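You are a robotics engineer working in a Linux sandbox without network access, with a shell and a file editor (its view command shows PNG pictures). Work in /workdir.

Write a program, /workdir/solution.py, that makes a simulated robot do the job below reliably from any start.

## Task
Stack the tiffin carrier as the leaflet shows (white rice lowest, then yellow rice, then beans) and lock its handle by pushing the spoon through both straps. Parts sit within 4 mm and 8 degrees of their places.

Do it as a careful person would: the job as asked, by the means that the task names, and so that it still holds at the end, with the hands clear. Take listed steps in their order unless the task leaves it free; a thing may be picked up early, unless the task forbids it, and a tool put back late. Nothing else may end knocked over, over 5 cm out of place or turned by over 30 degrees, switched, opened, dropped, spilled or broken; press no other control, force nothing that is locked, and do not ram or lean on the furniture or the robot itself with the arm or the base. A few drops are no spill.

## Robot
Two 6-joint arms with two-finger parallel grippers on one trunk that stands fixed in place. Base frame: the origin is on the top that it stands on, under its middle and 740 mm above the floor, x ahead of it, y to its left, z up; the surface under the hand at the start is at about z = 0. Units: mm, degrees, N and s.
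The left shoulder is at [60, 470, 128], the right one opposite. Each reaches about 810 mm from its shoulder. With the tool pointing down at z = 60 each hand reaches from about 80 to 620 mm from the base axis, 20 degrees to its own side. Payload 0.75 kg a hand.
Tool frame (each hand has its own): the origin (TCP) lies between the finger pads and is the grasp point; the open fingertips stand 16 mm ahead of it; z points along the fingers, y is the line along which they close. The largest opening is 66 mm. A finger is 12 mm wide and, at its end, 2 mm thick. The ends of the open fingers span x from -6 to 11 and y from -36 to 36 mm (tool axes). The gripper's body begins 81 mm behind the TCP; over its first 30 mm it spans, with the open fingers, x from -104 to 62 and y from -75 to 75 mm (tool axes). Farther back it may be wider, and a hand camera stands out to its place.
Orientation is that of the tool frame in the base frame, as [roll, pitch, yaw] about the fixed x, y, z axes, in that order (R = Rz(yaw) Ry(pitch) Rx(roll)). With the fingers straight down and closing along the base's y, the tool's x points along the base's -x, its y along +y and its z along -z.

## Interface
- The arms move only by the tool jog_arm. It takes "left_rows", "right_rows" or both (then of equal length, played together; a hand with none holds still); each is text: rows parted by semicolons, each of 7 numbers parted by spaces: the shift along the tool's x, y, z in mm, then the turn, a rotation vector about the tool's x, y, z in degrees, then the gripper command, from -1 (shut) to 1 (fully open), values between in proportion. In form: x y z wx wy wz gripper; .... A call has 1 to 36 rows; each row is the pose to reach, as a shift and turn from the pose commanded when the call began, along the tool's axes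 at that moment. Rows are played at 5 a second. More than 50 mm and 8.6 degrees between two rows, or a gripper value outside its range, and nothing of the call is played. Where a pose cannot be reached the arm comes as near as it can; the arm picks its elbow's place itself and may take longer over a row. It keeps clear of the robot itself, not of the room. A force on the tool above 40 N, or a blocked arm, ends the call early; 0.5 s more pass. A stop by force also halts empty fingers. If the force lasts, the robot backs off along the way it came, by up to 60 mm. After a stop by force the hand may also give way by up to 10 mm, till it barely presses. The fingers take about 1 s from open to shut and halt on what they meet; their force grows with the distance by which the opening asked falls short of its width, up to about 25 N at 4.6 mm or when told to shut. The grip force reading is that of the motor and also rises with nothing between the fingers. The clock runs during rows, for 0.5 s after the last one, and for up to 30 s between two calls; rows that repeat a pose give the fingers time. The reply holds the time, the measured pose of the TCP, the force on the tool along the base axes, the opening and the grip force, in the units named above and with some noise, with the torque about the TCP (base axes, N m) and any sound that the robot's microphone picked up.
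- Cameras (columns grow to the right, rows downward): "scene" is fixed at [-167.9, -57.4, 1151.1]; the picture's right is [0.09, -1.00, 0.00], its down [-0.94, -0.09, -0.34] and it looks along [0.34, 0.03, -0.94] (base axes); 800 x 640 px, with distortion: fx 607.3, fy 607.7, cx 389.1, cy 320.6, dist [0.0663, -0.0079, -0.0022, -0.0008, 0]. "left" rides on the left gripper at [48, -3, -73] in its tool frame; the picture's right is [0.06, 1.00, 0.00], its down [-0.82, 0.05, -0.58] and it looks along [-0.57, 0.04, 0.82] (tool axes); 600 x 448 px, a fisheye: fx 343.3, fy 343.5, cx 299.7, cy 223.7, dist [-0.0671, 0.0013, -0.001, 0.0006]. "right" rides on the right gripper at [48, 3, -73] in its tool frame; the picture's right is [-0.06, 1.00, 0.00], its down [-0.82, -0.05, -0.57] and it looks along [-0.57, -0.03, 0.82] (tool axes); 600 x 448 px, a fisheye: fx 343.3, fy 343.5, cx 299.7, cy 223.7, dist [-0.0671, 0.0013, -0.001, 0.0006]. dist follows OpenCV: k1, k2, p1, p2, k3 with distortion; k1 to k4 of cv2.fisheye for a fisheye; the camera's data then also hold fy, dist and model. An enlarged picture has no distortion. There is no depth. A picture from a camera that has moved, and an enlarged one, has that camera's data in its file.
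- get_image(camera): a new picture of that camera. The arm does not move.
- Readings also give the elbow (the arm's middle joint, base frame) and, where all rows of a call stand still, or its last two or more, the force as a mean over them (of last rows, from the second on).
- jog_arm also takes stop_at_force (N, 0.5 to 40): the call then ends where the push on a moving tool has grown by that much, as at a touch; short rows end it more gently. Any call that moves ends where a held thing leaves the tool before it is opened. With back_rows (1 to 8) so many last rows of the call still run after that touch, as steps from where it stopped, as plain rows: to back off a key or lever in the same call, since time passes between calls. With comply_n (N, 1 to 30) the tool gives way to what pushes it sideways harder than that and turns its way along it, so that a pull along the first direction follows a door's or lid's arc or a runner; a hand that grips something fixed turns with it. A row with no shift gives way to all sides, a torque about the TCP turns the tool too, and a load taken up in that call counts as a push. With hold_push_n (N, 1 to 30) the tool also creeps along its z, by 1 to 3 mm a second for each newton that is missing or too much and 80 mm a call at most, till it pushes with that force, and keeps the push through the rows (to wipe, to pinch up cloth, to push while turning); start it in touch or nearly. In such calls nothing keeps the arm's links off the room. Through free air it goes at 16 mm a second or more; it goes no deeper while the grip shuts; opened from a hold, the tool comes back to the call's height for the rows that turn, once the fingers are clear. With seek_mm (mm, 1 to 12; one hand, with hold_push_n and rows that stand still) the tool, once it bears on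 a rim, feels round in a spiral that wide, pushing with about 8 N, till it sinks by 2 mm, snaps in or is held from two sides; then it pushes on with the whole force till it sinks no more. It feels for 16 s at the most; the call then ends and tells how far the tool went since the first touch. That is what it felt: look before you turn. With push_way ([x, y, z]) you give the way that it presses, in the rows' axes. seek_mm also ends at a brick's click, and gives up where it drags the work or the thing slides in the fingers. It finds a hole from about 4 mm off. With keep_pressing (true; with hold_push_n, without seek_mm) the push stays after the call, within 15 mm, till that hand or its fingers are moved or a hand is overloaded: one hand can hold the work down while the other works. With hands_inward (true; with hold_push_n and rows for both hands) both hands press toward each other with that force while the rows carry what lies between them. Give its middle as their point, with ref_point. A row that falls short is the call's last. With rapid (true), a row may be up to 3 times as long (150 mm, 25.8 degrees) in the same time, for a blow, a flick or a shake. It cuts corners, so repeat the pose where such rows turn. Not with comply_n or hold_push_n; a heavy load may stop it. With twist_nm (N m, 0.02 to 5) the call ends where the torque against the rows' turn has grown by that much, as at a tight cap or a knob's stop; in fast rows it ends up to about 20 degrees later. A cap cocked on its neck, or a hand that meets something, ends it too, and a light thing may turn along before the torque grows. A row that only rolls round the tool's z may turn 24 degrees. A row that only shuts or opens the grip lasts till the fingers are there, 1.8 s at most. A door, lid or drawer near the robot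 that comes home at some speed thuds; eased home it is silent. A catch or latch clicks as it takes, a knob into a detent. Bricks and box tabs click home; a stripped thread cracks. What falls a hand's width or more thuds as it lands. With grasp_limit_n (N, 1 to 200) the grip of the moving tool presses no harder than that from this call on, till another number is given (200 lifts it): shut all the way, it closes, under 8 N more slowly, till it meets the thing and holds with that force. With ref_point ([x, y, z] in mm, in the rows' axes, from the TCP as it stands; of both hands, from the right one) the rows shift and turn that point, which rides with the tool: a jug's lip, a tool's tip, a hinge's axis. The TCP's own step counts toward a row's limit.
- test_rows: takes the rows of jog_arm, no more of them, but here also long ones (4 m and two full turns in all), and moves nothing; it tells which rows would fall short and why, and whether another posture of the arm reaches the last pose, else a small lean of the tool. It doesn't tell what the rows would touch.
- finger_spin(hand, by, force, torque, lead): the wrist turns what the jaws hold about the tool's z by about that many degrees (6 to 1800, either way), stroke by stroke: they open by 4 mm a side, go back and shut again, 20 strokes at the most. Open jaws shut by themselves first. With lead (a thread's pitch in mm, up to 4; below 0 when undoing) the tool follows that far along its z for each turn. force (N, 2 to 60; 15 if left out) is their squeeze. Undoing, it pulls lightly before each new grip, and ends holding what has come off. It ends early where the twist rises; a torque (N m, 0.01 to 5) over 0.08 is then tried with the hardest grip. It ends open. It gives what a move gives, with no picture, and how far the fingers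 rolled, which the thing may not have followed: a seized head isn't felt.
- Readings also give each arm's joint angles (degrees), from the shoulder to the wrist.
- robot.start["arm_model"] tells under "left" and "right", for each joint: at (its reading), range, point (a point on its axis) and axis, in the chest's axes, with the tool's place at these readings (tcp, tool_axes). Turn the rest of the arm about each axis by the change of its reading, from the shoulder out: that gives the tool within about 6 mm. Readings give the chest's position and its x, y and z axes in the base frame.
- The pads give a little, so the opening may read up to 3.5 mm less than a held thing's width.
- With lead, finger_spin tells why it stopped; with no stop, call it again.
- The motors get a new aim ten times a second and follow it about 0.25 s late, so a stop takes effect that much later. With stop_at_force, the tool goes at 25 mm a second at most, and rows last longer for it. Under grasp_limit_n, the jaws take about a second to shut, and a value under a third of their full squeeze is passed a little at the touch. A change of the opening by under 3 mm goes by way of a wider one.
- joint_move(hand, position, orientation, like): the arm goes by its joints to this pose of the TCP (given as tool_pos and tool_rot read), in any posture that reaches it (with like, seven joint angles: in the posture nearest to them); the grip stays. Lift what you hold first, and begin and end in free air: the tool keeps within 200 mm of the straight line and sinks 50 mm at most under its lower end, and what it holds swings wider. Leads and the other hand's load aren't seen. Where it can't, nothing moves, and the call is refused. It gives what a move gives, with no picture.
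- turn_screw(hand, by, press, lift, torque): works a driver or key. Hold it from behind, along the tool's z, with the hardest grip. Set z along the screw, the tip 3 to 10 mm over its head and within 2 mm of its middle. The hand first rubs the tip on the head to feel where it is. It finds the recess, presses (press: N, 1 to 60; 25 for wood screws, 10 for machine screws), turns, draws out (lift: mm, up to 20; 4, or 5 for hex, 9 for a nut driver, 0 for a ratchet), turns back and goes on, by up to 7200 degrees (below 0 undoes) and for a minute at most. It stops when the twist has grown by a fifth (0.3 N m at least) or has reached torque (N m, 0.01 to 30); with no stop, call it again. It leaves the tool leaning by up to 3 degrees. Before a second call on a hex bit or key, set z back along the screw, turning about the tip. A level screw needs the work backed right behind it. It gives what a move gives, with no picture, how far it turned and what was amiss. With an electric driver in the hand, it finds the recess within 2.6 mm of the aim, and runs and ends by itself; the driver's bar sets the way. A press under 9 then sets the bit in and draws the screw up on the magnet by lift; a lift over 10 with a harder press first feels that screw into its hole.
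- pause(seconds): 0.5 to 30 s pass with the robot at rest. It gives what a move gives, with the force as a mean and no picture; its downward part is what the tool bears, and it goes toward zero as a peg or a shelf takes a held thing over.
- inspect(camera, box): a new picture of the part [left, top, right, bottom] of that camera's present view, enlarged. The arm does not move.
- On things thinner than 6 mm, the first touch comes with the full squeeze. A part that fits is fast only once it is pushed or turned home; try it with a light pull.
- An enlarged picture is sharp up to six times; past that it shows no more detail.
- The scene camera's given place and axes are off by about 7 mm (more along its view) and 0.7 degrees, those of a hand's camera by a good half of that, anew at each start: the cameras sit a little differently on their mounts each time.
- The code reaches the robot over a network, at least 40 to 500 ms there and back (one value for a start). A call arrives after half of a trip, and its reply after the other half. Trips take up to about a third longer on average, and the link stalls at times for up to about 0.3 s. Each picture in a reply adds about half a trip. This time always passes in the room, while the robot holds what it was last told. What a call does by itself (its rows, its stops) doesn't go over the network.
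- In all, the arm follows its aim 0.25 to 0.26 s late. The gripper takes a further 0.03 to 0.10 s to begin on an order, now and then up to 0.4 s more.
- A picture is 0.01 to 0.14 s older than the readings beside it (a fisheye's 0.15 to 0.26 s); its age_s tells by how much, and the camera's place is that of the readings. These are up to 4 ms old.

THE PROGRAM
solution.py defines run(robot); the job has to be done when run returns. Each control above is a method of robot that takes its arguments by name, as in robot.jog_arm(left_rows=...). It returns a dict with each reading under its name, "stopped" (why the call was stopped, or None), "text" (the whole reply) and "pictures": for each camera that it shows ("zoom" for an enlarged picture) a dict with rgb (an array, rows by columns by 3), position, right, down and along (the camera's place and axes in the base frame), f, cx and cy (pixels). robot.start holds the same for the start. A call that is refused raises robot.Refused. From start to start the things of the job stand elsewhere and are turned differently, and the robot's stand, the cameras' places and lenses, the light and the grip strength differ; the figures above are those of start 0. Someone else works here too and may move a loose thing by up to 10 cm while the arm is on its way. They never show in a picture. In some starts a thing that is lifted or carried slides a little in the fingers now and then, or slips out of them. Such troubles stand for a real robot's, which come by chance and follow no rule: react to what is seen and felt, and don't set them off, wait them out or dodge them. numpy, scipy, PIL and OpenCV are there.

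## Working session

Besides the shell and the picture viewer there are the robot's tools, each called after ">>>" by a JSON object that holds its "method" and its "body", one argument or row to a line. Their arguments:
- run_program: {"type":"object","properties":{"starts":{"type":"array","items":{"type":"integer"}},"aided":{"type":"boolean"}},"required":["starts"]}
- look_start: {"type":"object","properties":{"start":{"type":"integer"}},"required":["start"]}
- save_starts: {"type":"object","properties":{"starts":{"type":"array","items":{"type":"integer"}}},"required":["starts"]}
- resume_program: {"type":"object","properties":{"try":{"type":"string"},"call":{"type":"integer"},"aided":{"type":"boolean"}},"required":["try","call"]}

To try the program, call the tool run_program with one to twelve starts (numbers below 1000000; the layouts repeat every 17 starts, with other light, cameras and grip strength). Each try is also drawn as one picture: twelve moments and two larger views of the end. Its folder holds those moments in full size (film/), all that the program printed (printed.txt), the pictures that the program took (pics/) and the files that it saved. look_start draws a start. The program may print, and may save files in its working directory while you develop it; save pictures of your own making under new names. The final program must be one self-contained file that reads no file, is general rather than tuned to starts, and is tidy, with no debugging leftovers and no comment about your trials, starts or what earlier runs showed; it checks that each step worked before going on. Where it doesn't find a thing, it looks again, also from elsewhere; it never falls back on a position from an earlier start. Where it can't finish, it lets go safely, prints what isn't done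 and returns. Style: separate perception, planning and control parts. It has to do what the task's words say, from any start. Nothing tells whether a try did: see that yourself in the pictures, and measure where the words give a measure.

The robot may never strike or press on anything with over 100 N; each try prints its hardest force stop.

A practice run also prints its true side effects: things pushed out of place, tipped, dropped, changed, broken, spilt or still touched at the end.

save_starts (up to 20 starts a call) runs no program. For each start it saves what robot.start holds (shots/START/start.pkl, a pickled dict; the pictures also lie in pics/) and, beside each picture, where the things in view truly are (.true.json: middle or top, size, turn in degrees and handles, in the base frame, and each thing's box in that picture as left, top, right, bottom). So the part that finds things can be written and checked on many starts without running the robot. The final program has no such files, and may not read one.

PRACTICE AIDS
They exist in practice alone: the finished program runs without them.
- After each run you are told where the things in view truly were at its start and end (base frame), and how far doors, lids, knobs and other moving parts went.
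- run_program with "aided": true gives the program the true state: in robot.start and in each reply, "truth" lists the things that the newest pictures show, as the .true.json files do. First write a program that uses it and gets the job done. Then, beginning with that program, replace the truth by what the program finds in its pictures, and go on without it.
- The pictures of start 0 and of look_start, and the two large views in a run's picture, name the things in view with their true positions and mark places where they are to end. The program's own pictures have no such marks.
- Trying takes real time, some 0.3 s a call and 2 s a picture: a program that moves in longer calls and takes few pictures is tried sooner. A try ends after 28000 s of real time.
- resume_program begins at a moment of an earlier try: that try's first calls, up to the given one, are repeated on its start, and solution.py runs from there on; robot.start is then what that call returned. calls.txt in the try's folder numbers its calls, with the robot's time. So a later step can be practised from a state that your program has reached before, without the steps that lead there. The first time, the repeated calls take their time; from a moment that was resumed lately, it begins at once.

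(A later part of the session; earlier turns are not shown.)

```bash
cd /workdir; cat src/50_find.py
```

```text
# ----------------------------------------------------------------------------
# Perception: finding things
# ----------------------------------------------------------------------------

TABLE, YELLOW, GREEN, WOOD, PLAIN, DARK, UNKNOWN = range(7)
CELL = 5.0
GRID = np.stack(np.meshgrid(np.arange(-100, 800, CELL), np.arange(-720, 721, CELL), indexing="ij"), -1)
ON_TABLE = variance(40, 40, 0.3, 0.15, 0.15, 30)
ON_BLOCK = shift(0, 0, 26)
LOOP_TURNS = range(0, 180, 12)


class View:
    """A wide picture sorted into colours, which are judged against the table's."""

    def __init__(self, eyes, hand):
        rgb = eyes.wide(hand).rgb
        self.hand, self.lens, self.q = hand, eyes.lens[hand], eyes.room.q[hand]
        r, g, b = np.log(cv2.GaussianBlur(rgb, (0, 0), 1.2).astype(np.float32) + 12).transpose(2, 0, 1)
        blue, green, light = b - r, g - (r + b) / 2, (r + g + b) / 3
        table = blue > min(0.15, np.percentile(blue, 90))
        blue, light = blue - np.median(blue[table]), light - np.median(light[table])
        food, warm = green > 0.15, green + blue / 2 < -0.16
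        self.colours = np.select([food & warm, food, blue < -0.77, blue > -0.22, light > -0.65],
                                 [YELLOW, GREEN, WOOD, TABLE, PLAIN], DARK).astype(np.uint8)

    def at(self, points):
        """The colours seen at points in the camera's frame."""
        pixels = self.lens.project(points)
        column, row = np.moveaxis(np.clip(pixels + 0.5, 0, self.lens.size - 1).astype(int), -1, 0)
        in_view = self.lens.shows(pixels) & (np.linalg.norm(points, axis=-1) < 800)
        return np.where(in_view, self.colours[row, column], UNKNOWN)

    def layer(self, room, z):
        """The colours seen over the cells of the grid at a height."""
        camera = tool_pose(self.hand, self.q + room.offset[self.hand]) @ room.mount[self.hand]
        return self.at(apply(inverse(camera), np.dstack([GRID, np.full(GRID.shape[:2], z)])))


class Marks:
    """Groups of points on and round a standing thing, with the colour that each should show.

    `rest` is the thing's pose over the spot that it stands on, and `spread` how
    unsure that spot is. `yaws` are the turns in which the colours are tried, and
    `turns` those that only its edges tell. What is dark may be a finger that
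    hides the thing, unless the thing is dark itself.
    """

    def __init__(self, name, groups, yaws=(0,), turns=(0,), rest=np.eye(4), spread=ON_TABLE):
        self.name, self.groups, self.yaws, self.turns, self.rest, self.spread = name, groups, yaws, turns, rest, spread
        self.middle = groups[0][0].mean(0)
        self.blind = UNKNOWN if np.isin(DARK, groups[0][1]) else DARK

    def on_carrier(self, height):
        """The frame, as it looks with this thing uppermost in it."""
        groups = [(points + height * Z, colour) for points, colour in self.groups]
        return Marks("frame", groups, self.yaws, LOOP_TURNS if len(self.yaws) == 1 else (0,))

    def matches(self, room, views, least):
        """The (score, spot) of the places that show these colours. Table in one view is table."""
        pad, (rows, columns) = 60, GRID.shape[:2]
        tallies = {}
        for points, colour in self.groups:
            for z in set(points[:, 2]):
                layer = np.min([view.layer(room, z) for view in views], 0)
                tally = np.array([np.isin(layer, colour), layer < self.blind], np.int16)
                tallies[z, colour] = np.pad(tally, ((0, 0), (pad, pad), (pad, pad)))
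        scores = np.ones((len(self.yaws), rows, columns), np.float32)
        for score, yaw in zip(scores, self.yaws):
            for points, colour in self.groups:
                cells = (apply(turn(Z, yaw), points)[:, :2] / CELL).round().astype(int) + pad
                hits, known = sum(tallies[z, colour][:, i:i + rows, j:j + columns]
                                  for (i, j), z in zip(cells, points[:, 2]))
                score *= hits / np.maximum(known, 0.8 * len(points))
            score[:] = cv2.GaussianBlur(score, (0, 0), 0.6)
        best = scores.max(0)
        peaks = np.argwhere((best > least) & (best == cv2.dilate(best, np.ones((25, 25)))))
        return [(best[i, j], standing(*GRID[i, j], self.yaws[scores[:, i, j].argmax()])) for i, j in peaks]


def disc_marks(name, colour, inner, outer, z, turns=LOOP_TURNS):
    inside = np.r_[ring(inner, z, 16), ring(inner / 2, z, 8)]
    return Marks(name, [(inside, colour), (ring(outer, z, 24), TABLE)], turns=turns)


def spoon_marks(rest, beside, ground=TABLE, spread=ON_TABLE):
    z = round(rest[2, 3])
    stem = box_corners(np.arange(-85, 60, 12), (0,), (z,))
    bowl = ring(1, 0, 8) * (12, 7, 0) + (SPOON_BOWL, 0, z)
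    around = np.r_[box_corners((-90, -78), (-12, 12), (z,)), box_corners((80, 95), (-23, 23), (z,)),
                   box_corners((-110, 110), (0,), (z,))]
    groups = [(np.r_[stem, bowl], PLAIN), (around, ground), beside]
    return Marks("spoon", groups, range(0, 360, 4), rest=rest, spread=spread)


MARKS = [
    disc_marks("frame", PLAIN, 49, 66, 3),
    disc_marks("white rice", PLAIN, 44, 61, 58),
    disc_marks("yellow rice", YELLOW, 32, 64, 48),
    disc_marks("beans", GREEN, 32, 64, 40),
    disc_marks("lid", PLAIN, 45, 61, 6, turns=(0,)),
    Marks("handle", [(box_corners(np.linspace(-60, 60, 9), (-11, 0, 11), (3,)), PLAIN),
                     (np.r_[box_corners(np.linspace(-66, 66, 7), (-25, 25), (3,)),
                            box_corners((-75, 75), (-12, 0, 12), (3,))], TABLE)], range(0, 180, 6)),
    spoon_marks(ON_BLOCK, (box_corners(np.linspace(-30, 45, 6), (-17, 17), (14,)), WOOD)),
    spoon_marks(SPOON.rest, (box_corners(np.linspace(-60, 45, 8), (-14, 14), (5,)), TABLE)),
]
DISCS = {marks.name: marks for marks in MARKS[1:5]}
FALLEN_MARKS = [
    Marks("handle", [(box_corners(np.linspace(-28, 28, 7), (0,), (8,)), (PLAIN, DARK)),
                     *((box_corners((-24, -8, 8, 24), (y,), (8,)), TABLE) for y in (-16, 16)),
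                     *((box_corners((x,), (-10, 0, 10), (8,)), TABLE) for x in (-58, 58))],
          range(0, 180, 6), (0, 180), shift(0, 49.7, 0) @ handle_tipped(101)),
    spoon_marks(shift(0, 0, 16), (box_corners(np.linspace(-60, 45, 8), (-15, 15), (16,)), (TABLE, WOOD)), (TABLE, WOOD),
                variance(40, 40, 8, 5, 8, 30)),
]
LEAFLET_MARKS = Marks("leaflet", [(box_corners(np.linspace(-202, 202, 9), (-89, -40), (0,)), PLAIN),
                                  (box_corners(np.linspace(-200, 200, 11), (-106,), (0,)), TABLE),
                                  (box_corners((-221, 221), (-90, -75, -60), (0,)), TABLE)], range(-120, -59, 2))


class Finder:
    """Spots things by their colours in a wide picture and makes sure of them by their edges."""

    LIKELY, SURE, SAME_SIGHT = 0.68, 0.55, 0.11
    SPOTTED = np.diag([1 / 6 ** 2, 1 / 6 ** 2, 0, 0, 0, 1 / 5 ** 2])

    def __init__(self, room, eyes):
        self.room, self.eyes = room, eyes
        self.views = []

    def _marks(self, names):
        stacked = [marks.on_carrier(self.room.poses[marks.name][2, 3]) for marks in MARKS[:-2]
                   if marks.name in self.room.stack()]
        return [marks for marks in (stacked[-1:] or MARKS[:1]) + MARKS[1:] if marks.name in names]

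    def _sight(self, hand, marks, spot):
        return unit(apply(inverse(self.room.camera(hand)) @ spot, marks.middle))

    def scan(self, hand, wanted):
        """Look for the wanted things in a hand's present view, and strike out those that are found."""
        room, view = self.room, View(self.eyes, hand)
        if "leaflet" in wanted:
            self.views.append(view)
        self._spot(view, wanted, self._marks(wanted))
        self._spot(view, wanted, [marks for marks in FALLEN_MARKS if marks.name in room.poses])
        self._take_bearing(hand, set(room.poses) - set(room.holder) - wanted - {"block", "leaflet"})

    def _spot(self, view, wanted, catalogue):
        room, hand, tried = self.room, view.hand, []
        while wanted and len(tried) < 8:
            known = self._marks(set(room.poses) - set(room.holder) - wanted)
            taken = tried + [self._sight(hand, marks, room.pose(marks.name) @ inverse(marks.rest)) for marks in known]
            spotted = [(score, self._sight(hand, marks, spot), marks, spot) for marks in catalogue if marks.name in wanted
                       for score, spot in marks.matches(room, [view], self.LIKELY)]
            spotted = [s for s in spotted if all(norm(s[1] - sight) > self.SAME_SIGHT for sight in taken)]
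            if not spotted:
                break
            _, aim, best, _ = max(spotted, key=lambda s: s[0])
            tried.append(aim)
            guesses = [(marks.name, spot @ turn(Z, a) @ marks.rest) for _, sight, marks, spot in spotted
                       for a in marks.turns if norm(sight - aim) < self.SAME_SIGHT]
            wanted.discard(self.identify(hand, guesses, level(best.rest, best.spread), level(best.rest, self.SPOTTED)))

    def _take_bearing(self, hand, names):
        """Look again at the known thing in plain view whose place is least sure, which trues the arm."""
        room, doubts = self.room, {}
        for name in sorted(names):
            middle = apply(inverse(room.camera(hand)), room.pose(name)[:3, 3])
            if norm(middle) < 560 and abs(unit(middle)[0]) < (0.2 if middle[1] > -0.2 * middle[2] else 0.45) \
                    and abs(unit(middle)[1]) < 0.45:
                doubts[name] = np.trace(room.spread(hand, name)[:3, :3])
        if doubts and max(doubts.values()) > 5 ** 2:
            name = max(doubts, key=doubts.get)
            self.eyes.look(hand, [name], margin=40, jolts={name: MOVED})

    def _best_fit(self, hand, focus, guesses, spread, sighted):
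        """The (quality, name, pose, fit) of the guess that best suits a picture of the (name, pose) in focus."""
        picture = self.eyes.zoom(hand, np.concatenate([apply(T, SHAPES[name].skin) for name, T in focus]), 12)
        best = (0, None, None, None)
        for name, T in guesses if picture else []:
            trial = copy.deepcopy(self.room)
            trial.put(name, T, spread)
            fit = trial.fit(hand, name, picture, np.linalg.inv(np.linalg.inv(trial.spread(hand, name)) + sighted))
            if fit.quality > best[0] and fit.count > 0.3 * len(SHAPES[name].points):
                best = (fit.quality, name, T, fit)
        return best

    def identify(self, hand, guesses, spread, sighted=0):
        """Tell by the edges which of the (name, pose) is there, if any, and enter it in the room.

        `sighted` is what is known beyond the spread about its pose in this very view, as an inverse covariance.
        """
        room = self.room
        quality, name, T, fit = self._best_fit(hand, guesses, guesses, spread, sighted)
        if Eyes.GOOD_FIT < quality < self.SURE:
            closer = [(name, room.camera(hand) @ fit.T)]
            quality, name, T, fit = self._best_fit(hand, closer, [(name, T)], spread, sighted)
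        if quality < self.SURE or not self.colours_suit(hand, name, room.camera(hand) @ fit.T):
            return None
        room.put(name, T, spread)
        room.update(hand, name, fit)
        if name == "spoon" and np.isclose(T[2, 3], ON_BLOCK[2, 3]):
            room.put("block", room.pose(name) @ inverse(ON_BLOCK) @ shift(7, 0, 0), 0)
        return name

    def colours_suit(self, hand, name, T):
        """The round parts are alike in their edges: whether one at T shows the food that it should, and no other."""
        if name not in DISCS:
            return True
        colour, z = DISCS[name].groups[0][1], DISCS[name].middle[2]
        seen = View(self.eyes, hand).at(apply(inverse(self.room.camera(hand)) @ T, np.r_[ring(30, z), ring(15, z)]))
        least = max((seen < DARK).sum(), 16) / 4
        return colour == next((food for food in (YELLOW, GREEN) if (seen == food).sum() > least), PLAIN)

    def place_leaflet(self):
        """Enter the leaflet, which is only in the way, where all views so far show it. Tell whether that is sure."""
        score, T = max(LEAFLET_MARKS.matches(self.room, self.views, 0.4), key=lambda match: match[0], default=(0, None))
        if score:
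            self.room.put("leaflet", T, 0)
        return score > self.LIKELY
```

```bash
cd /workdir; cat src/60_plan.py
```

```text
# ----------------------------------------------------------------------------
# Planning: grips, viewpoints and routes
# ----------------------------------------------------------------------------

APPROACH = 75.0       # from where a hand looks at a part to where it grips it
BACK_OFF = 24.0       # from a part that is let go to where the fingers are clear
LIFT = 35.0
FREE_GAP = 28.0       # kept from everything on a route
CRUISE = 68.0         # kept over the table on a route, since loose things may have been moved
WORK_LIMIT = 690.0    # the table's far side
RIGHTED = shift(0, -17, 0) @ handle_tipped(25)    # let go like this, the handle sinks onto its plate


def toppled(T):
    return tilt_of(T) > 90


def room_for(bodies, obstacles):
    """Clearance of the bodies from the obstacles, the table and the far side."""
    least = clearance(bodies, obstacles)
    for shape, T in bodies[1:]:
        skin = apply(T, shape.skin)
        least = min(least, skin[:, 2].min(), WORK_LIMIT + FREE_GAP - skin[:, 0].max())
    return least


def reach_cost(hand, tools):
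    margin = min(joint_margin(joints(hand, T)) for T in tools)
    return np.inf if margin < -5 else 2 * max(1 - margin / 22, 0) ** 2 + max(-margin, 0)


def room_cost(hand, tools, part, obstacles):
    """The cost of passing the tool poses with open fingers, and the first of them also with shut ones."""
    least = FAR
    for T, opening in [(T, part.opening) for T in tools] + [(tools[0], part.widths[0])]:
        least = min(least, room_for(arm_bodies(hand, joints(hand, T), opening), obstacles))
        if least < 2:
            return np.inf
    return 4 * max(1 - (least - 6) / 18, 0) ** 2 + max(6 - least, 0)


class Site:
    """A place where a part is taken or left, in one of its allowed turns.

    `way` lists the part's poses on its way in; the last is where it stands.
    `rest` is the shape that it lies on there, which the fingers may come near.
    """

    def __init__(self, way, back, rest=None):
        self.way, self.back, self.rest, self.pose = way, back, rest, way[-1]

    def cost(self, grip):
        return 0.0

    def last_tool(self, grip):
        return self.pose @ grip

    def tools(self, grip):
        last = self.last_tool(grip)
        return [last] + [T @ grip for T in self.way[-2::-1]] + [last @ shift(0, 0, -self.back)]


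class SpoonSite(Site):
    """The spoon may start out rolled, which eases the arm's reach, and comes level as it goes home."""

    def __init__(self, frame, roll):
        home = frame @ shift(SPOON_HOME, 0, SPOON.seat + 2)
        start = np.array([SPOON_WAIT - SPOON_TIP - SPOON_HOME, 0, 0, roll, 0, 0])
        super().__init__([home @ from_step(start * share) for share in np.linspace(1, 0, 6)], BACK_OFF)
        self.roll = roll

    def cost(self, grip):
        """The hand's camera sees the tip and the holes only from the bowl's side of the fingers."""
        return (self.roll / 22) ** 2 + 15 * (grip[0, 0] < 0)

    def last_tool(self, grip):
        return self.pose @ shift(0 if by_bowl(grip) else SPOON_REST, 0, 0) @ grip


def table_sites(part, T):
    rest = BLOCK if part is SPOON and T[2, 3] > 22 else None
    return [Site([shift(0, 0, LIFT) @ T @ turn(Z, a), T @ turn(Z, a)], APPROACH, rest) for a in part.turns]


def carrier_sites(part, frame):
    if part is SPOON:
        return [SpoonSite(frame @ turn(Z, a), roll) for a in (0, 180) for roll in range(-16, 17, 8)]
    heights = np.linspace(STRAP_TOP + 18, part.seat, int((STRAP_TOP - part.seat) / 30) + 2)
    return [Site([frame @ turn(Z, a) @ shift(0, 0, z) for z in heights], BACK_OFF) for a in part.turns]


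class Transfer:
    """One hand takes a part at one site with a grip and leaves it at another.

    A wide turn of the wrist on the way is awkward when the fingers lean.
    """

    def __init__(self, hand, grip, source, target, cost):
        self.hand, self.grip, self.source, self.target = hand, grip, source, target
        swing = (joints(hand, source.pose @ grip) - joints(hand, target.pose @ grip))[5]
        self.cost = cost + (swing / 200 * (180 - tilt_of(grip)) / 30) ** 2


def alike(A, B):
    return norm(to_step(inverse(A) @ B)) < 20


class GripPlanner:
    """Finds the hand and grip for moving a part, shunning transfers that have failed from where it lies."""

    def __init__(self, part, obstacles, failed=()):
        self.part, self.obstacles, self.failed = part, obstacles, failed

    def _grips(self, hand, T, failed):
        """The (cost, grip) that keep the fingertips out of the table with the part at T."""
        return [(cost + sum(1.5 for t in failed if t.hand == hand and alike(t.grip, grip)), grip)
                for cost, grip in self.part.grips if apply(T @ grip, FINGERTIP)[2] > -2]

    def _reachable(self, hand, grips, sites):
        """For each grip, the (cost, site) within the arm's reach."""
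        found = [[(site.cost(grip) + reach_cost(hand, site.tools(grip)), site) for site in sites] for _, grip in grips]
        return [[option for option in options if option[0] < np.inf] for options in found]

    def _best_site(self, hand, grip, options):
        best = (np.inf, None)
        for cost, site in sorted(options, key=lambda o: o[0]):
            if cost < best[0]:
                cost += room_cost(hand, site.tools(grip), self.part, [o for o in self.obstacles if o[0] is not site.rest])
                best = min(best, (cost, site), key=lambda o: o[0])
        return best

    def _ranked(self, hand, grips, site_lists, count):
        """The cheapest few (cost, grip, sites) that serve one site of each list."""
        reachable = zip(grips, *(self._reachable(hand, grips, sites) for sites in site_lists))
        hopes = [(cost + sum(min(o[0] for o in options) for options in ends), cost, grip, ends)
                 for (cost, grip), *ends in reachable if all(ends)]
        found = []
        for hope, cost, grip, ends in sorted(hopes, key=lambda h: h[0]):
            if len(found) >= count and hope >= found[count - 1][0]:
                break
            sites = []
            for options in ends[::-1]:
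                if cost < np.inf:
                    extra, site = self._best_site(hand, grip, options)
                    cost, sites = cost + extra, [site] + sites
            if cost < np.inf:
                found = sorted(found + [(cost, grip, sites)], key=lambda f: f[0])
        return found[:count]

    def site(self, hand, grip, sites):
        """The site that suits a given grip best."""
        for _, _, (site,) in self._ranked(hand, [(0, grip)], [sites], 1):
            return site
        raise Trouble(f"the {hand} hand cannot put the {self.part.name} down as it holds it")

    def _route_cost(self, transfer):
        """A way with many corners is a narrow one, and may be shut when things lie a little otherwise."""
        hand, grip = transfer.hand, transfer.grip
        planner = RoutePlanner(hand, self.part.widths[0], self.obstacles, (self.part.shape, inverse(grip)))
        try:
            stops = planner.route(*(joints(hand, site.way[0] @ grip) for site in (transfer.source, transfer.target)))
        except NoWay:
            return 12
        return 0.8 * max(len(stops) - 2, 0)

    def _cheapest(self, plans):
        """The cost and the first transfer of the best plan, which is a list of transfers."""
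        best = (np.inf, None)
        for cost, plan in sorted(((sum(t.cost for t in plan), plan) for plan in plans), key=lambda p: p[0]):
            for transfer in plan[::-1]:
                if cost < best[0]:
                    cost += self._route_cost(transfer)
            best = min(best, (cost, plan[0]), key=lambda p: p[0])
        return best

    def direct(self, sources, targets):
        """The best way to do it with a single transfer."""
        return self._cheapest([Transfer(hand, grip, *sites, cost)] for hand in HANDS for cost, grip, sites in
                              self._ranked(hand, self._grips(hand, sources[0].pose, self.failed), [sources, targets], 4))

    def next_transfer(self, sources, targets):
        """The transfer to make now, and whether it ends at a target rather than on the table."""
        cost, direct = self.direct(sources, targets)
        if cost > 4.5:
            relay_cost, relay = self.relay(sources, targets)
            if relay_cost < cost - 1.7:
                return relay, False
        if direct is None:
            raise Trouble(f"no grip takes the {self.part.name} to the carrier")
        return direct, True

    def _joined(self, ends, sites):
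        """The best transfer between one of each hand's ranked (cost, grip, sites) and one of the sites, or None."""
        best = None
        for hand in HANDS:
            for cost, grip, (end,) in ends[hand]:
                if best is None or cost < best.cost:
                    extra, site = self._best_site(hand, grip, self._reachable(hand, [(0, grip)], sites)[0])
                    if site:
                        transfer = Transfer(hand, grip, end, site, cost + extra)
                        best = transfer if best is None or transfer.cost < best.cost else best
        return best

    def relay(self, sources, targets):
        """The best way to do it with a transfer to a free spot, and a second one from there."""
        first, second = ({hand: self._ranked(hand, self._grips(hand, T, failed), [sites], 8) for hand in HANDS}
                         for T, sites, failed in ((sources[0].pose, sources, self.failed), (self.part.rest, targets, ())))
        period = 360 // len(self.part.turns)
        spots = []
        for x, y, yaw in itertools.product(range(120, 521, 50), range(-400, 401, 50), range(0, period, 30)):
            T = standing(x, y, yaw) @ self.part.rest
            landings = sites = table_sites(self.part, T)
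            if toppled(sources[0].pose):
                landings = [tipped for site in sites for tipped in table_sites(self.part, site.pose @ RIGHTED)]
            hope = sum(min([cost + reach_cost(hand, [site.pose @ grip]) for hand in HANDS
                            for cost, grip, _ in ends[hand][:3] for site in near[::len(near) // 8 + 1]], default=np.inf)
                       for ends, near in ((first, landings), (second, sites)))
            if hope < np.inf and clearance([(self.part.shape, T)], self.obstacles) > 35:
                spots.append((hope + norm(T[:3, 3] - targets[0].pose[:3, 3]) / 1000, landings, sites))
        plans = []
        for _, landings, sites in sorted(spots, key=lambda s: s[0])[:25]:
            onward = self._joined(second, sites)
            there = onward and self._joined(first, landings)
            if there:
                plans.append([there, onward])
        return self._cheapest(plans)


def looking(eye, target, aim):
    """Tool pose whose camera at `eye` has the target `aim` degrees off the fingers."""
    sight = np.asarray(target, float) - eye
    lean = 90 - np.degrees(np.arcsin(-sight[2] / norm(sight))) - aim
    return pose(grasp(eye, heading(sight), lean)[:3, :3], eye) @ shift(-48, 0, 73)


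def viewpoints(hand, target, distances, elevations):
    """Reachable (cost, tool pose, way to the eye) round a target."""
    for distance, elevation, bearing, aim in itertools.product(distances, elevations, range(0, 360, 12), (16, 40)):
        way = (turn(Z, bearing) @ turn(Y, -elevation))[:3, 0]
        T = looking(target + distance * way, target, aim)
        cost = reach_cost(hand, [T])
        if cost < np.inf:
            yield cost + distance / 150, T, way


def hidden_share(camera, lens, points, bodies):
    hidden = ~lens.shows(lens.project(apply(inverse(camera), points)), 15)
    for shape, T in bodies:
        back = inverse(T)
        hidden |= shape.hides(apply(back, camera[:3, 3]), apply(back, points), 3.0)
    return hidden.mean()


def best_viewpoint(hand, mount, lens, options, points, blockers, obstacles):
    """The cheapest of the (cost, tool pose) that sees the points and keeps clear of the obstacles."""
    best = (np.inf, None)
    for cost, T in sorted(options, key=lambda o: o[0]):
        if cost >= best[0]:
            break
        cost += 8 * hidden_share(T @ mount, lens, points, blockers + [(finger_shape(66), T)])
        if cost < best[0] and room_for(arm_bodies(hand, joints(hand, T), 66), obstacles) > FREE_GAP + 8:
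            best = (cost, T)
    if best[1] is None:
        raise Trouble(f"the {hand} hand finds no place to look from")
    return best[1]


def levelled(T):
    """The pose with its z turned upright by the shortest way."""
    axis = np.cross(T[:3, 2], Z)
    return pose(turn(unit(axis), tilt_of(T))[:3, :3] @ T[:3, :3], T[:3, 3])


class RoutePlanner:
    """Finds a free way for one arm. What it holds, as (shape, pose in the tool), stays level."""

    def __init__(self, hand, opening, obstacles, held=None):
        self.hand, self.opening, self.obstacles, self.held = hand, opening, obstacles, held

    def between(self, a, b, share):
        """Joint angles so far along the leg from a to b."""
        q = a + (b - a) * share
        if self.held is None:
            return q
        load = self.held[1]

        def tilt(q):
            T = tool_pose(self.hand, q) @ load
            return to_step(inverse(levelled(T)) @ T)

        T = levelled(tool_pose(self.hand, q) @ load) @ from_step(tilt(a) * (1 - share) + tilt(b) * share)
        return joints(self.hand, T @ inverse(load))

    def _room(self, q):
        """The tool's place, the arm's clearance and the height of its lowest point."""
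        bodies = arm_bodies(self.hand, q, self.opening)
        if self.held:
            bodies.append((self.held[0], bodies[0][1] @ self.held[1]))
        return (bodies[0][1][:3, 3], room_for(bodies, self.obstacles),
                min(apply(T, shape.skin)[:, 2].min() for shape, T in bodies))

    def _clear(self, q, ends, gap):
        """Whether a posture keeps the gap and the height, or less of them only near the route's ends."""
        place, room, height = self._room(q)
        return (room >= min([gap] + [least - 3 + norm(place - end) / 6 for end, least, _ in ends])
                and height >= min([CRUISE] + [lowest - 6 + norm((place - end)[:2]) / 2 for end, _, lowest in ends]))

    def _free(self, a, b, ends, gap):
        count = int(np.abs((b - a) * JOINT_LEVERS).max() / 22) + 2
        samples = np.array([self.between(a, b, t) for t in np.linspace(0, 1, count + 1)])
        return (min(map(joint_margin, samples)) > min(joint_margin(a), joint_margin(b), 0) - 4
                and np.abs(np.diff(samples, axis=0)).max() < 30
                and all(self._clear(samples[i], ends, gap) for i in np.argsort(np.arange(count + 1) % 4)))

    def _exits(self, q):
        """Stops on the way out of a posture: higher up, nearer to the shoulder and aside."""
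        T = tool_pose(self.hand, q)
        inward = (SHOULDERS[self.hand] + HAND_LENGTH * T[:3, 2] - T[:3, 3]) * [1, 1, 0]
        for height, radius, swing in itertools.product((T[2, 3], T[2, 3] + 50, 220, 290, 350), (700, 430, 330, 240),
                                                       (0, -15, 15)):
            step = max(height - T[2, 3], 0) * Z + max(norm(inward) - radius, 0) * unit(inward)
            yield joints(self.hand, shift(*step) @ T) + (swing, 0, 0, 0, 0, 0)

    def _scattered(self, start, goal, count):
        """Stops at random round the route's ends."""
        for q in np.random.default_rng(0).uniform(np.minimum(start, goal) - 30, np.maximum(start, goal) + 30, (count, 6)):
            if self.held:
                q = joints(self.hand, levelled(tool_pose(self.hand, q) @ self.held[1]) @ inverse(self.held[1]))
            yield q

    def route(self, start, goal):
        """Joint angles of the stops on a short free way from start to goal."""
        ends = [self._room(start), self._room(goal)]
        if self._free(start, goal, ends, FREE_GAP):
            return [goal]
        for gap, count, power in ((FREE_GAP, 0, 1), (FREE_GAP * 0.7, 400, 2)):
            stops = np.unique([*self._exits(start), *self._exits(goal), *self._scattered(start, goal, count)], axis=0)
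            stops = np.array([start, goal] + [q for q in stops if joint_margin(q) > 0 and self._clear(q, ends, gap)])
            lengths = np.linalg.norm((stops[:, None] - stops) * JOINT_LEVERS, axis=2) ** power + 200 ** power
            free = functools.lru_cache(None)(lambda i, j: self._free(stops[i], stops[j], ends, gap))
            for _ in range(60 + count):
                onward, way = dijkstra(lengths, indices=1, return_predecessors=True)[1], [0]
                while onward[way[-1]] >= 0:
                    way.append(onward[way[-1]])
                blocked = next((leg for leg in zip(way, way[1:]) if not free(*leg)), None)
                if blocked is None:
                    break
                lengths[blocked] = lengths[blocked[::-1]] = np.inf
            if way[-1] == 1 and blocked is None:
                return stops[way[1:]]
        raise NoWay(f"the {self.hand} arm finds no free way")
```

```bash
cd /workdir; cat src/70_arm.py src/75_bench.py; sed -n 1,250p src/80_job.py
```

```text
# ----------------------------------------------------------------------------
# Control: moving an arm
# ----------------------------------------------------------------------------

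class Arm:
    """Moves one arm to true poses, allowing for its sag, friction and reading errors."""

    SLACK = np.array([0.23, 0.5, 0.28, 0.14, 0.12, 0.22])    # how far a joint trails its command
    JITTER = np.array([0.1, 0.2, 0.15, 0.1, 0.1, 0.15])      # how unsure a small move of a joint is
    PRESS = 11.0                                             # more upward force than friction feigns

    def __init__(self, robot, room, hand):
        self.robot, self.room, self.hand = robot, room, hand
        self.jaws = 1.0
        self.sag, self.bare_sag, self.slack = np.zeros(6), np.zeros(6), np.zeros(6)
        self.hangs_free, self.presses = False, False
        self._resume(robot.start)

    def _resume(self, reply):
        """Make the commanded pose known again by commanding the present one."""
        hand = self.hand
        self.command = read_pose(reply, hand)
        with contextlib.suppress(self.robot.Refused):
            self.room.read_reply(self.robot.joint_move(
                hand=hand, position=reply[hand + "_tool_pos"], orientation=reply[hand + "_tool_rot"],
                like=reply[hand + "_joint angles"]))

    @property
    def load(self):
        return next((name for name, hand in self.room.holder.items() if hand == self.hand), None)

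    def _play(self, commands, **options):
        steps = (to_step(inverse(self.command) @ T) for T in commands)
        rows = ";".join(" ".join(f"{v:.3f}" for v in (*step, self.jaws)) for step in steps)
        try:
            reply = self.robot.jog_arm(**{self.hand + "_rows": rows}, **options)
        except self.robot.Refused as refusal:
            self.hangs_free = False
            raise Trouble(f"a move of the {self.hand} arm was refused: {refusal}") from refusal
        self.command = commands[-1]
        self.room.read_reply(reply)
        self.presses = reply[self.hand + "_wrist_force"][2] > self.PRESS
        halt = reply["stopped"] or ("out of reach" in reply["text"] and "out of reach")
        self.hangs_free &= not (self.presses or halt)
        if halt:
            self._resume(reply)
            raise Trouble(f"the {self.hand} arm was stopped: {halt}")

    def follow(self, path, touching=False, **options):
        """Go through true joint angles, one set a row."""
        room, hand = self.room, self.hand
        if self.hangs_free:
            self.sag = joints(hand, self.command) - room.q[hand] - self.slack
            if not self.load:
                self.bare_sag = self.sag
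        last, commands = room.joints(hand), []
        error = last - room.q[hand]
        for q in path:
            self.slack = np.clip(self.slack + 10 * (q - last), -self.SLACK, self.SLACK)
            commands.append(tool_pose(hand, q - error + self.sag + self.slack))
            last = q
        self.hangs_free = not touching
        self._play(commands + commands[-1:], **options)

    def unload(self):
        """From now on, do not make up for the weight of what is held."""
        self.sag, self.hangs_free = self.bare_sag, False

    def slide(self, goal, pace=8.0, touching=False, **options):
        """Go straight to a tool pose, by `pace` mm a row."""
        start = self.room.tool(self.hand)
        step = to_step(inverse(start) @ goal)
        count = min(int(max(norm(step[:3]), 4 * norm(step[3:])) / pace) + 1, 34)
        path = [joints(self.hand, start @ from_step(step * t)) for t in np.arange(1, count + 1) / count]
        if min(map(joint_margin, path)) < min(joint_margin(path[0]) - 2, -9):
            raise Trouble(f"the {self.hand} arm does not reach")
        self.follow(path, touching, **options)

    def ease(self):
        """Stop pressing on what is below the hand."""
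        if self.presses:
            self.slide(shift(0, 0, 0.5) @ self.room.tool(self.hand), touching=True)

    def lift(self, height, pace):
        """Go straight up by so much, or as far as the arm gets."""
        tool = self.room.tool(self.hand)
        least = min(joint_margin(self.room.joints(self.hand)), 0) - 4
        for up in np.arange(height, 0, -5):
            if joint_margin(joints(self.hand, shift(0, 0, up) @ tool)) > least:
                return self.slide(shift(0, 0, up) @ tool, pace)

    def nudge(self, point, step, tolerance):
        """Shift a frame that rides with the tool by a small step, with the joints that do it most surely."""
        q = self.room.joints(self.hand)
        rates = carry_step(inverse(point)) @ joint_steps(self.hand, q) / tolerance[:, None]
        wanted, unsure = step / tolerance, np.square(rates * self.JITTER).sum(0)
        options = []
        for used in itertools.product((0, 1), repeat=6):
            change = np.linalg.solve((rates * used).T @ (rates * used) + 0.02 * np.eye(6), (rates * used).T @ wanted)
            options.append((norm(rates @ change - wanted) ** 2 + unsure @ used, change))
        change = min(options[1:], key=lambda option: option[0])[1]
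        count = int(np.abs(change * JOINT_LEVERS).max() / 8) + 2
        self.follow([q + change * t for t in np.arange(1, count + 1) / count])

    def travel(self, goal, obstacles, short=0.0):
        """Go toward a tool pose by a free route, till what is held is within `short` of its end, as seen from above."""
        room, hand = self.room, self.hand
        load = room.poses[self.load] if self.load else np.eye(4)
        planner = RoutePlanner(hand, room.opening[hand], obstacles, self.load and (SHAPES[self.load], load))
        for stop in planner.route(room.joints(hand), joints(hand, goal)):
            leg = functools.partial(planner.between, room.joints(hand), stop)
            shares = list(itertools.takewhile(
                lambda share: norm(((tool_pose(hand, leg(share)) - goal) @ load)[:2, 3]) >= short, np.linspace(0, 1, 41)))
            if len(shares) > 1:
                self._glide(leg, shares, pace=26 if self.load else 38)
            if len(shares) < 41:
                break

    def _glide(self, leg, shares, pace):
        """Go along a leg, which gives the joint angles for each share of it, with soft starts and stops."""
        tools = [tool_pose(self.hand, leg(share)) for share in shares]
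        steps = np.array([to_step(inverse(a) @ b) for a, b in zip(tools, tools[1:])])
        effort = np.r_[0, np.cumsum(np.maximum(np.linalg.norm(steps[:, :3], axis=1),
                                               5.5 * np.linalg.norm(steps[:, 3:], axis=1)))]
        pieces = int(effort[-1] / (17 * pace)) + 1
        count = int(1.57 * effort[-1] / pieces / pace) + 2
        eased = (1 - np.cos(np.pi * np.arange(1, count + 1) / count)) / 2
        for piece in range(pieces):
            self.follow([leg(share) for share in np.interp((piece + eased) / pieces * effort[-1], effort, shares)])

    def set_jaws(self, opening):
        """Open to a width, or shut for a width of 0, and return the width reached."""
        self.jaws, self.hangs_free = opening / 33 - 1, False
        self._play([self.command] * 4)
        return self.room.opening[self.hand]


# ----------------------------------------------------------------------------
# Control: getting about and looking round
# ----------------------------------------------------------------------------

SURVEY_ROUNDS = [(230, 290, -15, (0, 25, 50, 75, 100)), (300, 300, 0, (-15, 12, 37, 62, 87)),
                 (170, 280, -25, (110, 85, 60, 35, 10, -15))]


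def hovering(hand, bearing, radius=230.0, height=290.0, lean=0.0):
    """Tool pose at a bearing from the shoulder, counted toward the other arm."""
    yaw = bearing if hand == "right" else -bearing
    return grasp(SHOULDERS[hand] * [1, 1, 0] + apply(turn(Z, yaw), (radius, 0, height)), yaw, lean)


class Bench:
    """The two arms and their eyes."""

    def __init__(self, robot):
        self.room = Room(robot.start)
        self.eyes = Eyes(robot, self.room)
        self.finder = Finder(self.room, self.eyes)
        self.arms = {hand: Arm(robot, self.room, hand) for hand in HANDS}

    def free_hands(self):
        return [hand for hand in HANDS if not self.arms[hand].load]

    def go(self, hand, T, opening=66, short=0.0, insist=True):
        """Bring a hand to a pose, or `short` of it. If need be, the other arm makes way."""
        arm = self.arms[hand]
        if not arm.load:
            arm.jaws = opening / 33 - 1
        try:
            arm.travel(T, self.room.things(but=[arm.load]) + self.room.arm(other(hand)), short)
        except NoWay:
            if not (insist and self.park(other(hand), insist=False)):
                raise
            self.go(hand, T, opening, short, insist=False)

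    def park(self, hand, insist=True):
        """Send a free hand home, and tell whether it had to move."""
        home = hovering(hand, 0)
        away = hand in self.free_hands() and norm(self.room.tool(hand)[:3, 3] - home[:3, 3]) > 40
        if away:
            self.go(hand, home, insist=insist)
        return away

    def look_from(self, hand, options, points, blockers=(), obstacles=()):
        """Bring a hand to the best of some (cost, tool pose) for seeing the points."""
        room = self.room
        obstacles = [*obstacles, *room.things(), *room.arm(other(hand))]
        blockers = [*blockers, *room.arm(other(hand))]
        for _ in range(4):
            T = best_viewpoint(hand, room.mount[hand], self.eyes.lens[hand], options, points, blockers, obstacles)
            with contextlib.suppress(NoWay):
                return self.go(hand, T)
            options = [option for option in options if norm(option[1][:3, 3] - T[:3, 3]) > 120]
        raise NoWay(f"the {hand} hand finds no way to a place to look from")

    def survey(self, wanted):
        """Look over the whole table, from one round of places after another, till all are found."""
        for radius, height, lean, bearings in SURVEY_ROUNDS:
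            for hand in self.free_hands():
                for bearing in bearings:
                    if not wanted:
                        return
                    with contextlib.suppress(Trouble):
                        self.park(other(hand))
                        self.go(hand, hovering(hand, bearing, radius, height, lean))
                        self.finder.scan(hand, wanted)
            if "leaflet" in wanted and self.finder.place_leaflet():
                wanted.remove("leaflet")
        if wanted - {"leaflet"}:
            raise Lost("not found: " + ", ".join(sorted(wanted)))

    def search(self, name, guesses=(), spread=None):
        """Find a thing afresh: first round where it was and at the guesses, then everywhere."""
        wanted, place = {name}, self.room.pose(name)[:3, 3] * [1, 1, 0]
        for hand in sorted(self.free_hands(), key=lambda hand: norm(self.room.tool(hand)[:3, 3] - place)):
            if wanted:
                with contextlib.suppress(Trouble):
                    self.park(other(hand))
                    options = [(cost - 3 * way[2], T) for cost, T, way in viewpoints(hand, place, (400, 470), (45, 60, 75, 85))
                               if T[2, 3] > STRAP_TOP + 70]
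                    self.look_from(hand, options, place + np.r_[ring(150, 0), ring(70, 50)])
                    self.finder.scan(hand, wanted)
                    if wanted and guesses:
                        wanted.discard(self.finder.identify(hand, guesses, spread))
        self.survey(wanted)


# ----------------------------------------------------------------------------
# Control: handling one part
# ----------------------------------------------------------------------------

PUSHED = variance(4, 4, 0.5, 0.8, 0.8, 2.5)       # the carrier, when a part has caught on it
SETTLED = variance(1, 1, 1.5, 1.5, 1.5, 1.5)      # a part, when the fingers let go
SLID = variance(1, 0.3, 1, 0.5, 2, 0.5)           # a part between the pads, in the tool's axes
SAGGED = variance(4, 1, 5, 7, 6, 2)               # a part that has slid to the fingertips
MOST_SLIDE = 6.0                                  # a part that has slid farther is set down and taken anew
CHECKPOINT = 135.0                                # from where a part that is let fall still misses the carrier
STRAP_TIPS = box_corners((-STRAP_OUT, STRAP_OUT), (-9, 9), (HOLE_LOW - 5, STRAP_TOP))


class Handling:
    """One hand's dealings with one part, while the other hand watches."""

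    ASKEW = variance([0] * 6)                 # how far the part may lie from flat
    LODGED = variance(5, 5, 5, 6, 6, 6)       # how unsure its pose is when it has fallen into the carrier

    def __init__(self, bench, part, hand, spot):
        self.bench, self.room, self.eyes, self.arm = bench, bench.room, bench.eyes, bench.arms[hand]
        self.part, self.name, self.hand, self.watcher = part, part.name, hand, other(hand)
        self.spot = spot      # where the part can be put back
        self.home = None      # where it is to go, in the frame's axes
        self.start = None     # where it sets out for there
        self.planned = None   # the grip that it was to be taken with
        self.shoved = 0.0     # how far it has pushed the carrier
        self.retreats = 0     # how often it was to be put back

    # Taking it

    def pick(self, transfer):
        tool = transfer.source.pose @ transfer.grip
        grip = self.planned = inverse(self.room.pose(self.name)) @ tool
        self.bench.park(self.watcher)
        self.bench.go(self.hand, tool @ shift(0, 0, -APPROACH), self.part.opening)
        self.room.loosen(self.name, self.ASKEW)
        self.sight(APPROACH)
        self.arm.slide(self.room.pose(self.name) @ grip @ shift(0, 0, -28))
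        self.sight(28)
        self.close_on(grip)
        if self.way_out():
            self.withdraw()
        else:
            self.arm.lift(LIFT + 8, pace=5)
        self.check_hold()

    def sight(self, back):
        """See the part ahead of the open fingers, or draw back."""
        before = self.room.pose(self.name)
        seen = self.eyes.look(self.hand, [self.name], margin=20, jolts={self.name: level(before, MOVED)})
        drift = to_step(inverse(before) @ self.room.pose(self.name))
        if not seen or norm(drift[:3]) > 30 or (abs(drift[5]) > 12 and self.part is not LID):
            self.arm.slide(self.room.tool(self.hand) @ shift(0, 0, back - APPROACH))
            raise Trouble(f"the {self.name} is not where it was")

    def widths(self, grip):
        return self.part.widths

    def close_on(self, grip):
        room, arm, name, hand = self.room, self.arm, self.name, self.hand
        tolerance = np.array([3.0, 2.0, 1.8, 2.0, 3.0, 3.0])
        arm.slide(room.pose(name) @ grip)
        for _ in range(3):
            self.sight(0)
            step = to_step(inverse(room.tool(hand)) @ room.pose(name) @ grip)
            if (np.abs(step) < tolerance).all() or arm.presses:
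                break
            arm.nudge(room.tool(hand), step, tolerance)
        arm.ease()
        least, most = self.widths(grip)
        if not least < arm.set_jaws(0) < most:
            arm.set_jaws(self.part.opening)
            arm.slide(room.tool(hand) @ shift(0, 0, -APPROACH))
            raise Trouble(f"the fingers missed the {name}")
        room.hand_over(name, hand)
        aside = apply(room.poses[name] @ grip, FINGERTIP)[1]
        room.poses[name] = shift(0, -aside, 0) @ room.poses[name]    # the jaws centre what they shut on
        room.loosen(name, SETTLED)
        room.loosen((hand, "play"), Room.PLAY / 2)

    # Holding it

    def grip(self):
        return inverse(self.room.poses[self.name])

    def slid(self, size, spread=SLID):
        return about(self.grip() @ shift(0, 0, 8), spread * size ** 2)

    def holds(self):
        return self.arm.load == self.name and self.room.opening[self.hand] > EMPTY

    def see_hold(self):
        """Look how the part lies in the fingers, and tell whether it was seen."""
        if not self.holds():
            raise Trouble(f"the {self.name} has left the hand")
        self.room.loosen(self.name, self.slid(0.2))
        return any(self.eyes.look(self.hand, [self.name], jolts={self.name: jolt})
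                   for jolt in (self.slid(3), self.slid(1, SAGGED)))

    def check_hold(self):
        """Make sure that the part is still deep enough in the fingers to be carried on."""
        if not self.see_hold():
            raise Trouble(f"the {self.name} is not held as it should be")
        if (apply(inverse(self.grip()) @ self.planned, FINGERTIP) - FINGERTIP)[2] > MOST_SLIDE:
            raise Trouble(f"the {self.name} has slid toward the fingertips")

    def best_site(self, sites):
        return GripPlanner(self.part, self.room.things(but=[self.name])).site(self.hand, self.grip(), sites)

    def release(self, back):
        self.room.hand_over(self.name, None)
        self.arm.set_jaws(self.part.opening)
        self.arm.unload()
        self.room.loosen(self.name, SETTLED)
        self.room.loosen((self.hand, "play"), Room.PLAY / 2)
        self.arm.slide(self.room.tool(self.hand) @ shift(0, 0, -back), pace=5)

    def set_down(self, spot):
        """Stand the held part on the table."""
        spot = self.best_site(table_sites(self.part, spot)).pose
        self.bench.go(self.hand, shift(0, 0, LIFT) @ spot @ self.grip())
        self.see_hold()
        self.arm.slide(shift(0, 0, 12) @ spot @ self.grip(), pace=5)
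        self.arm.unload()
        sink = min(4, apply(spot @ self.grip(), FINGERTIP)[2] + 3)
        self.arm.slide(shift(0, 0, -sink) @ spot @ self.grip(), pace=2.5, touching=True)
        self.arm.ease()
        self.release(APPROACH)
        T = shift(*(self.room.pose(self.name) - spot)[:2, 3], 0) @ spot
        if tilt_of(T) > 10 and not toppled(T):
            T = standing(*T[:2, 3], heading(T[:3, 0]))
        self.room.put(self.name, T, level(T, variance(4, 4, 0.5, 0.7, 0.7, 3)))
        self.sight(APPROACH)

    # Steering it by sight, in the frame's axes

    def in_carrier(self):
        return inverse(self.room.pose("frame")) @ self.room.pose(self.name)

    def miss(self, goal, point=np.eye(4)):
        """The step that would bring a point of the part to where it is with the part at its goal."""
        return to_step(inverse(self.in_carrier() @ point) @ goal @ point)

    def move(self, goal, **options):
        self.arm.slide(self.room.pose("frame") @ goal @ self.grip(), **options)

    def focus(self):
        return np.r_[self.room.skin(self.name), apply(self.room.pose("frame"), STRAP_TIPS)]

    def watch(self, own=True):
        """Look at the held part and the straps, with one or both cameras."""
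        room, name = self.room, self.name
        if not self.holds():
            raise Trouble(f"the {name} has left the hand")
        room.loosen(name, self.slid(0.2))
        room.loosen("frame", PUSHED / 20 ** 2)
        names, jolts = [*room.stack()[-1:], "frame", name], {name: self.slid(3), "frame": PUSHED}
        seen = self.eyes.look(self.watcher, names, self.focus(), jolts=jolts)
        if own or name not in seen or "frame" not in seen:
            seen += self.eyes.look(self.hand, names[::-1], self.focus(), jolts=jolts)
        if not set(names[:-1]) & set(seen):
            raise Trouble("the frame is not to be seen")
        if not (name in seen or self.guided() or self.see_hold()):
            raise Trouble(f"the {name} is not held as it should be")

    def guided(self):
        """Whether the carrier itself keeps the part on its way."""
        return False

    def steer(self, goal, tolerance, point=np.eye(4), tries=6, own=False):
        """Nudge the part till it is seen at the goal."""
        tolerance = np.array(tolerance, float)
        for attempt in range(tries + 1):
            self.watch(own or attempt == 0)
            step = self.miss(goal, point)
            if (np.abs(step) < tolerance * (1 + attempt / 10)).all():
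                return True
            if attempt < tries:
                self.arm.nudge(self.room.pose(self.name) @ point, step, tolerance)
        return False

    # Bringing it to the carrier

    def post_watcher(self, site):
        """Bring the free hand to where its camera sees the part go in, from beside the straps."""
        frame = self.room.pose("frame")
        sweep = [arm_bodies(self.hand, joints(self.hand, T), self.part.opening) for T in site.tools(self.grip())]
        if self.part is SPOON:
            points = np.concatenate([apply(T, box_corners((SPOON_TIP, -50), (0,), (0,))) for T in site.way])
            height = 0.35
        else:
            points = apply(frame, np.r_[ring(52, STRAP_TOP + 10, 8), ring(52, self.part.seat + 30, 8)])
            height = 0.5
        points = np.r_[points, apply(frame, STRAP_TIPS)]
        options = [(cost + 2.5 * (way @ frame[:3, 0]) ** 2 + 2 * abs(way[2] - height), T) for cost, T, way
                   in viewpoints(self.watcher, apply(frame, (0, 0, 165)), (250, 310, 380, 460), (20, 30, 42, 55))]
        self.bench.look_from(self.watcher, options, points, sweep[0] + sweep[-2],
                             sum(sweep, []) + [(self.part.shape, T) for T in site.way])

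    def frame_stands(self, within=25):
        """Whether the watcher sees the frame about where it was."""
        room = self.room
        before = room.pose("frame")
        seen = self.eyes.look(self.watcher, ["frame", *room.stack()[-1:]], margin=25, jolts={"frame": MOVED})
        return "frame" in seen and norm(to_step(inverse(before) @ room.pose("frame"))) < within

    def line_up(self):
        """Bring the part before the carrier, and the watcher beside it."""
        for _ in range(4):
            site = self.best_site(carrier_sites(self.part, self.room.pose("frame")))
            self.home, self.start = (inverse(self.room.pose("frame")) @ T for T in (site.pose, site.way[0]))
            self.post_watcher(site)
            if self.frame_stands():
                self.check_hold()
                post = self.room.tool(self.watcher)
                for short in (CHECKPOINT, 0):
                    self.bench.go(self.hand, self.room.pose("frame") @ self.start @ self.grip(), short=short)
                    self.check_hold()
                if not alike(post, self.room.tool(self.watcher)):
                    self.post_watcher(site)
                if self.frame_stands():
                    return
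            self.bench.search("frame")
        raise Trouble("the frame does not stay in its place")

    def insert(self):
        self.line_up()
        self.enter()
        self.seat()
        self.settle()

    def settle(self):
        """Let go of the part, and take it anew till it is seen to stay in its place."""
        for _ in range(4):
            grip = self.regrip()
            if self.arm.load:
                self.release(BACK_OFF)
            if self.in_place():
                return self.rise()
            self.close_on(grip)
            self.seat()
        raise Trouble(f"the {self.name} does not come to its place")

    def in_place(self, fell=False):
        """Look at the part in the carrier. If it was set down there and sits well, it goes with the frame."""
        room, name = self.room, self.name
        seen = sum((self.eyes.look(hand, ["frame", *room.stack()[-1:], name], self.focus(),
                                   jolts={name: SETTLED * 4, "frame": PUSHED}) for hand in (self.watcher, self.hand)), [])
        if name not in seen:
```

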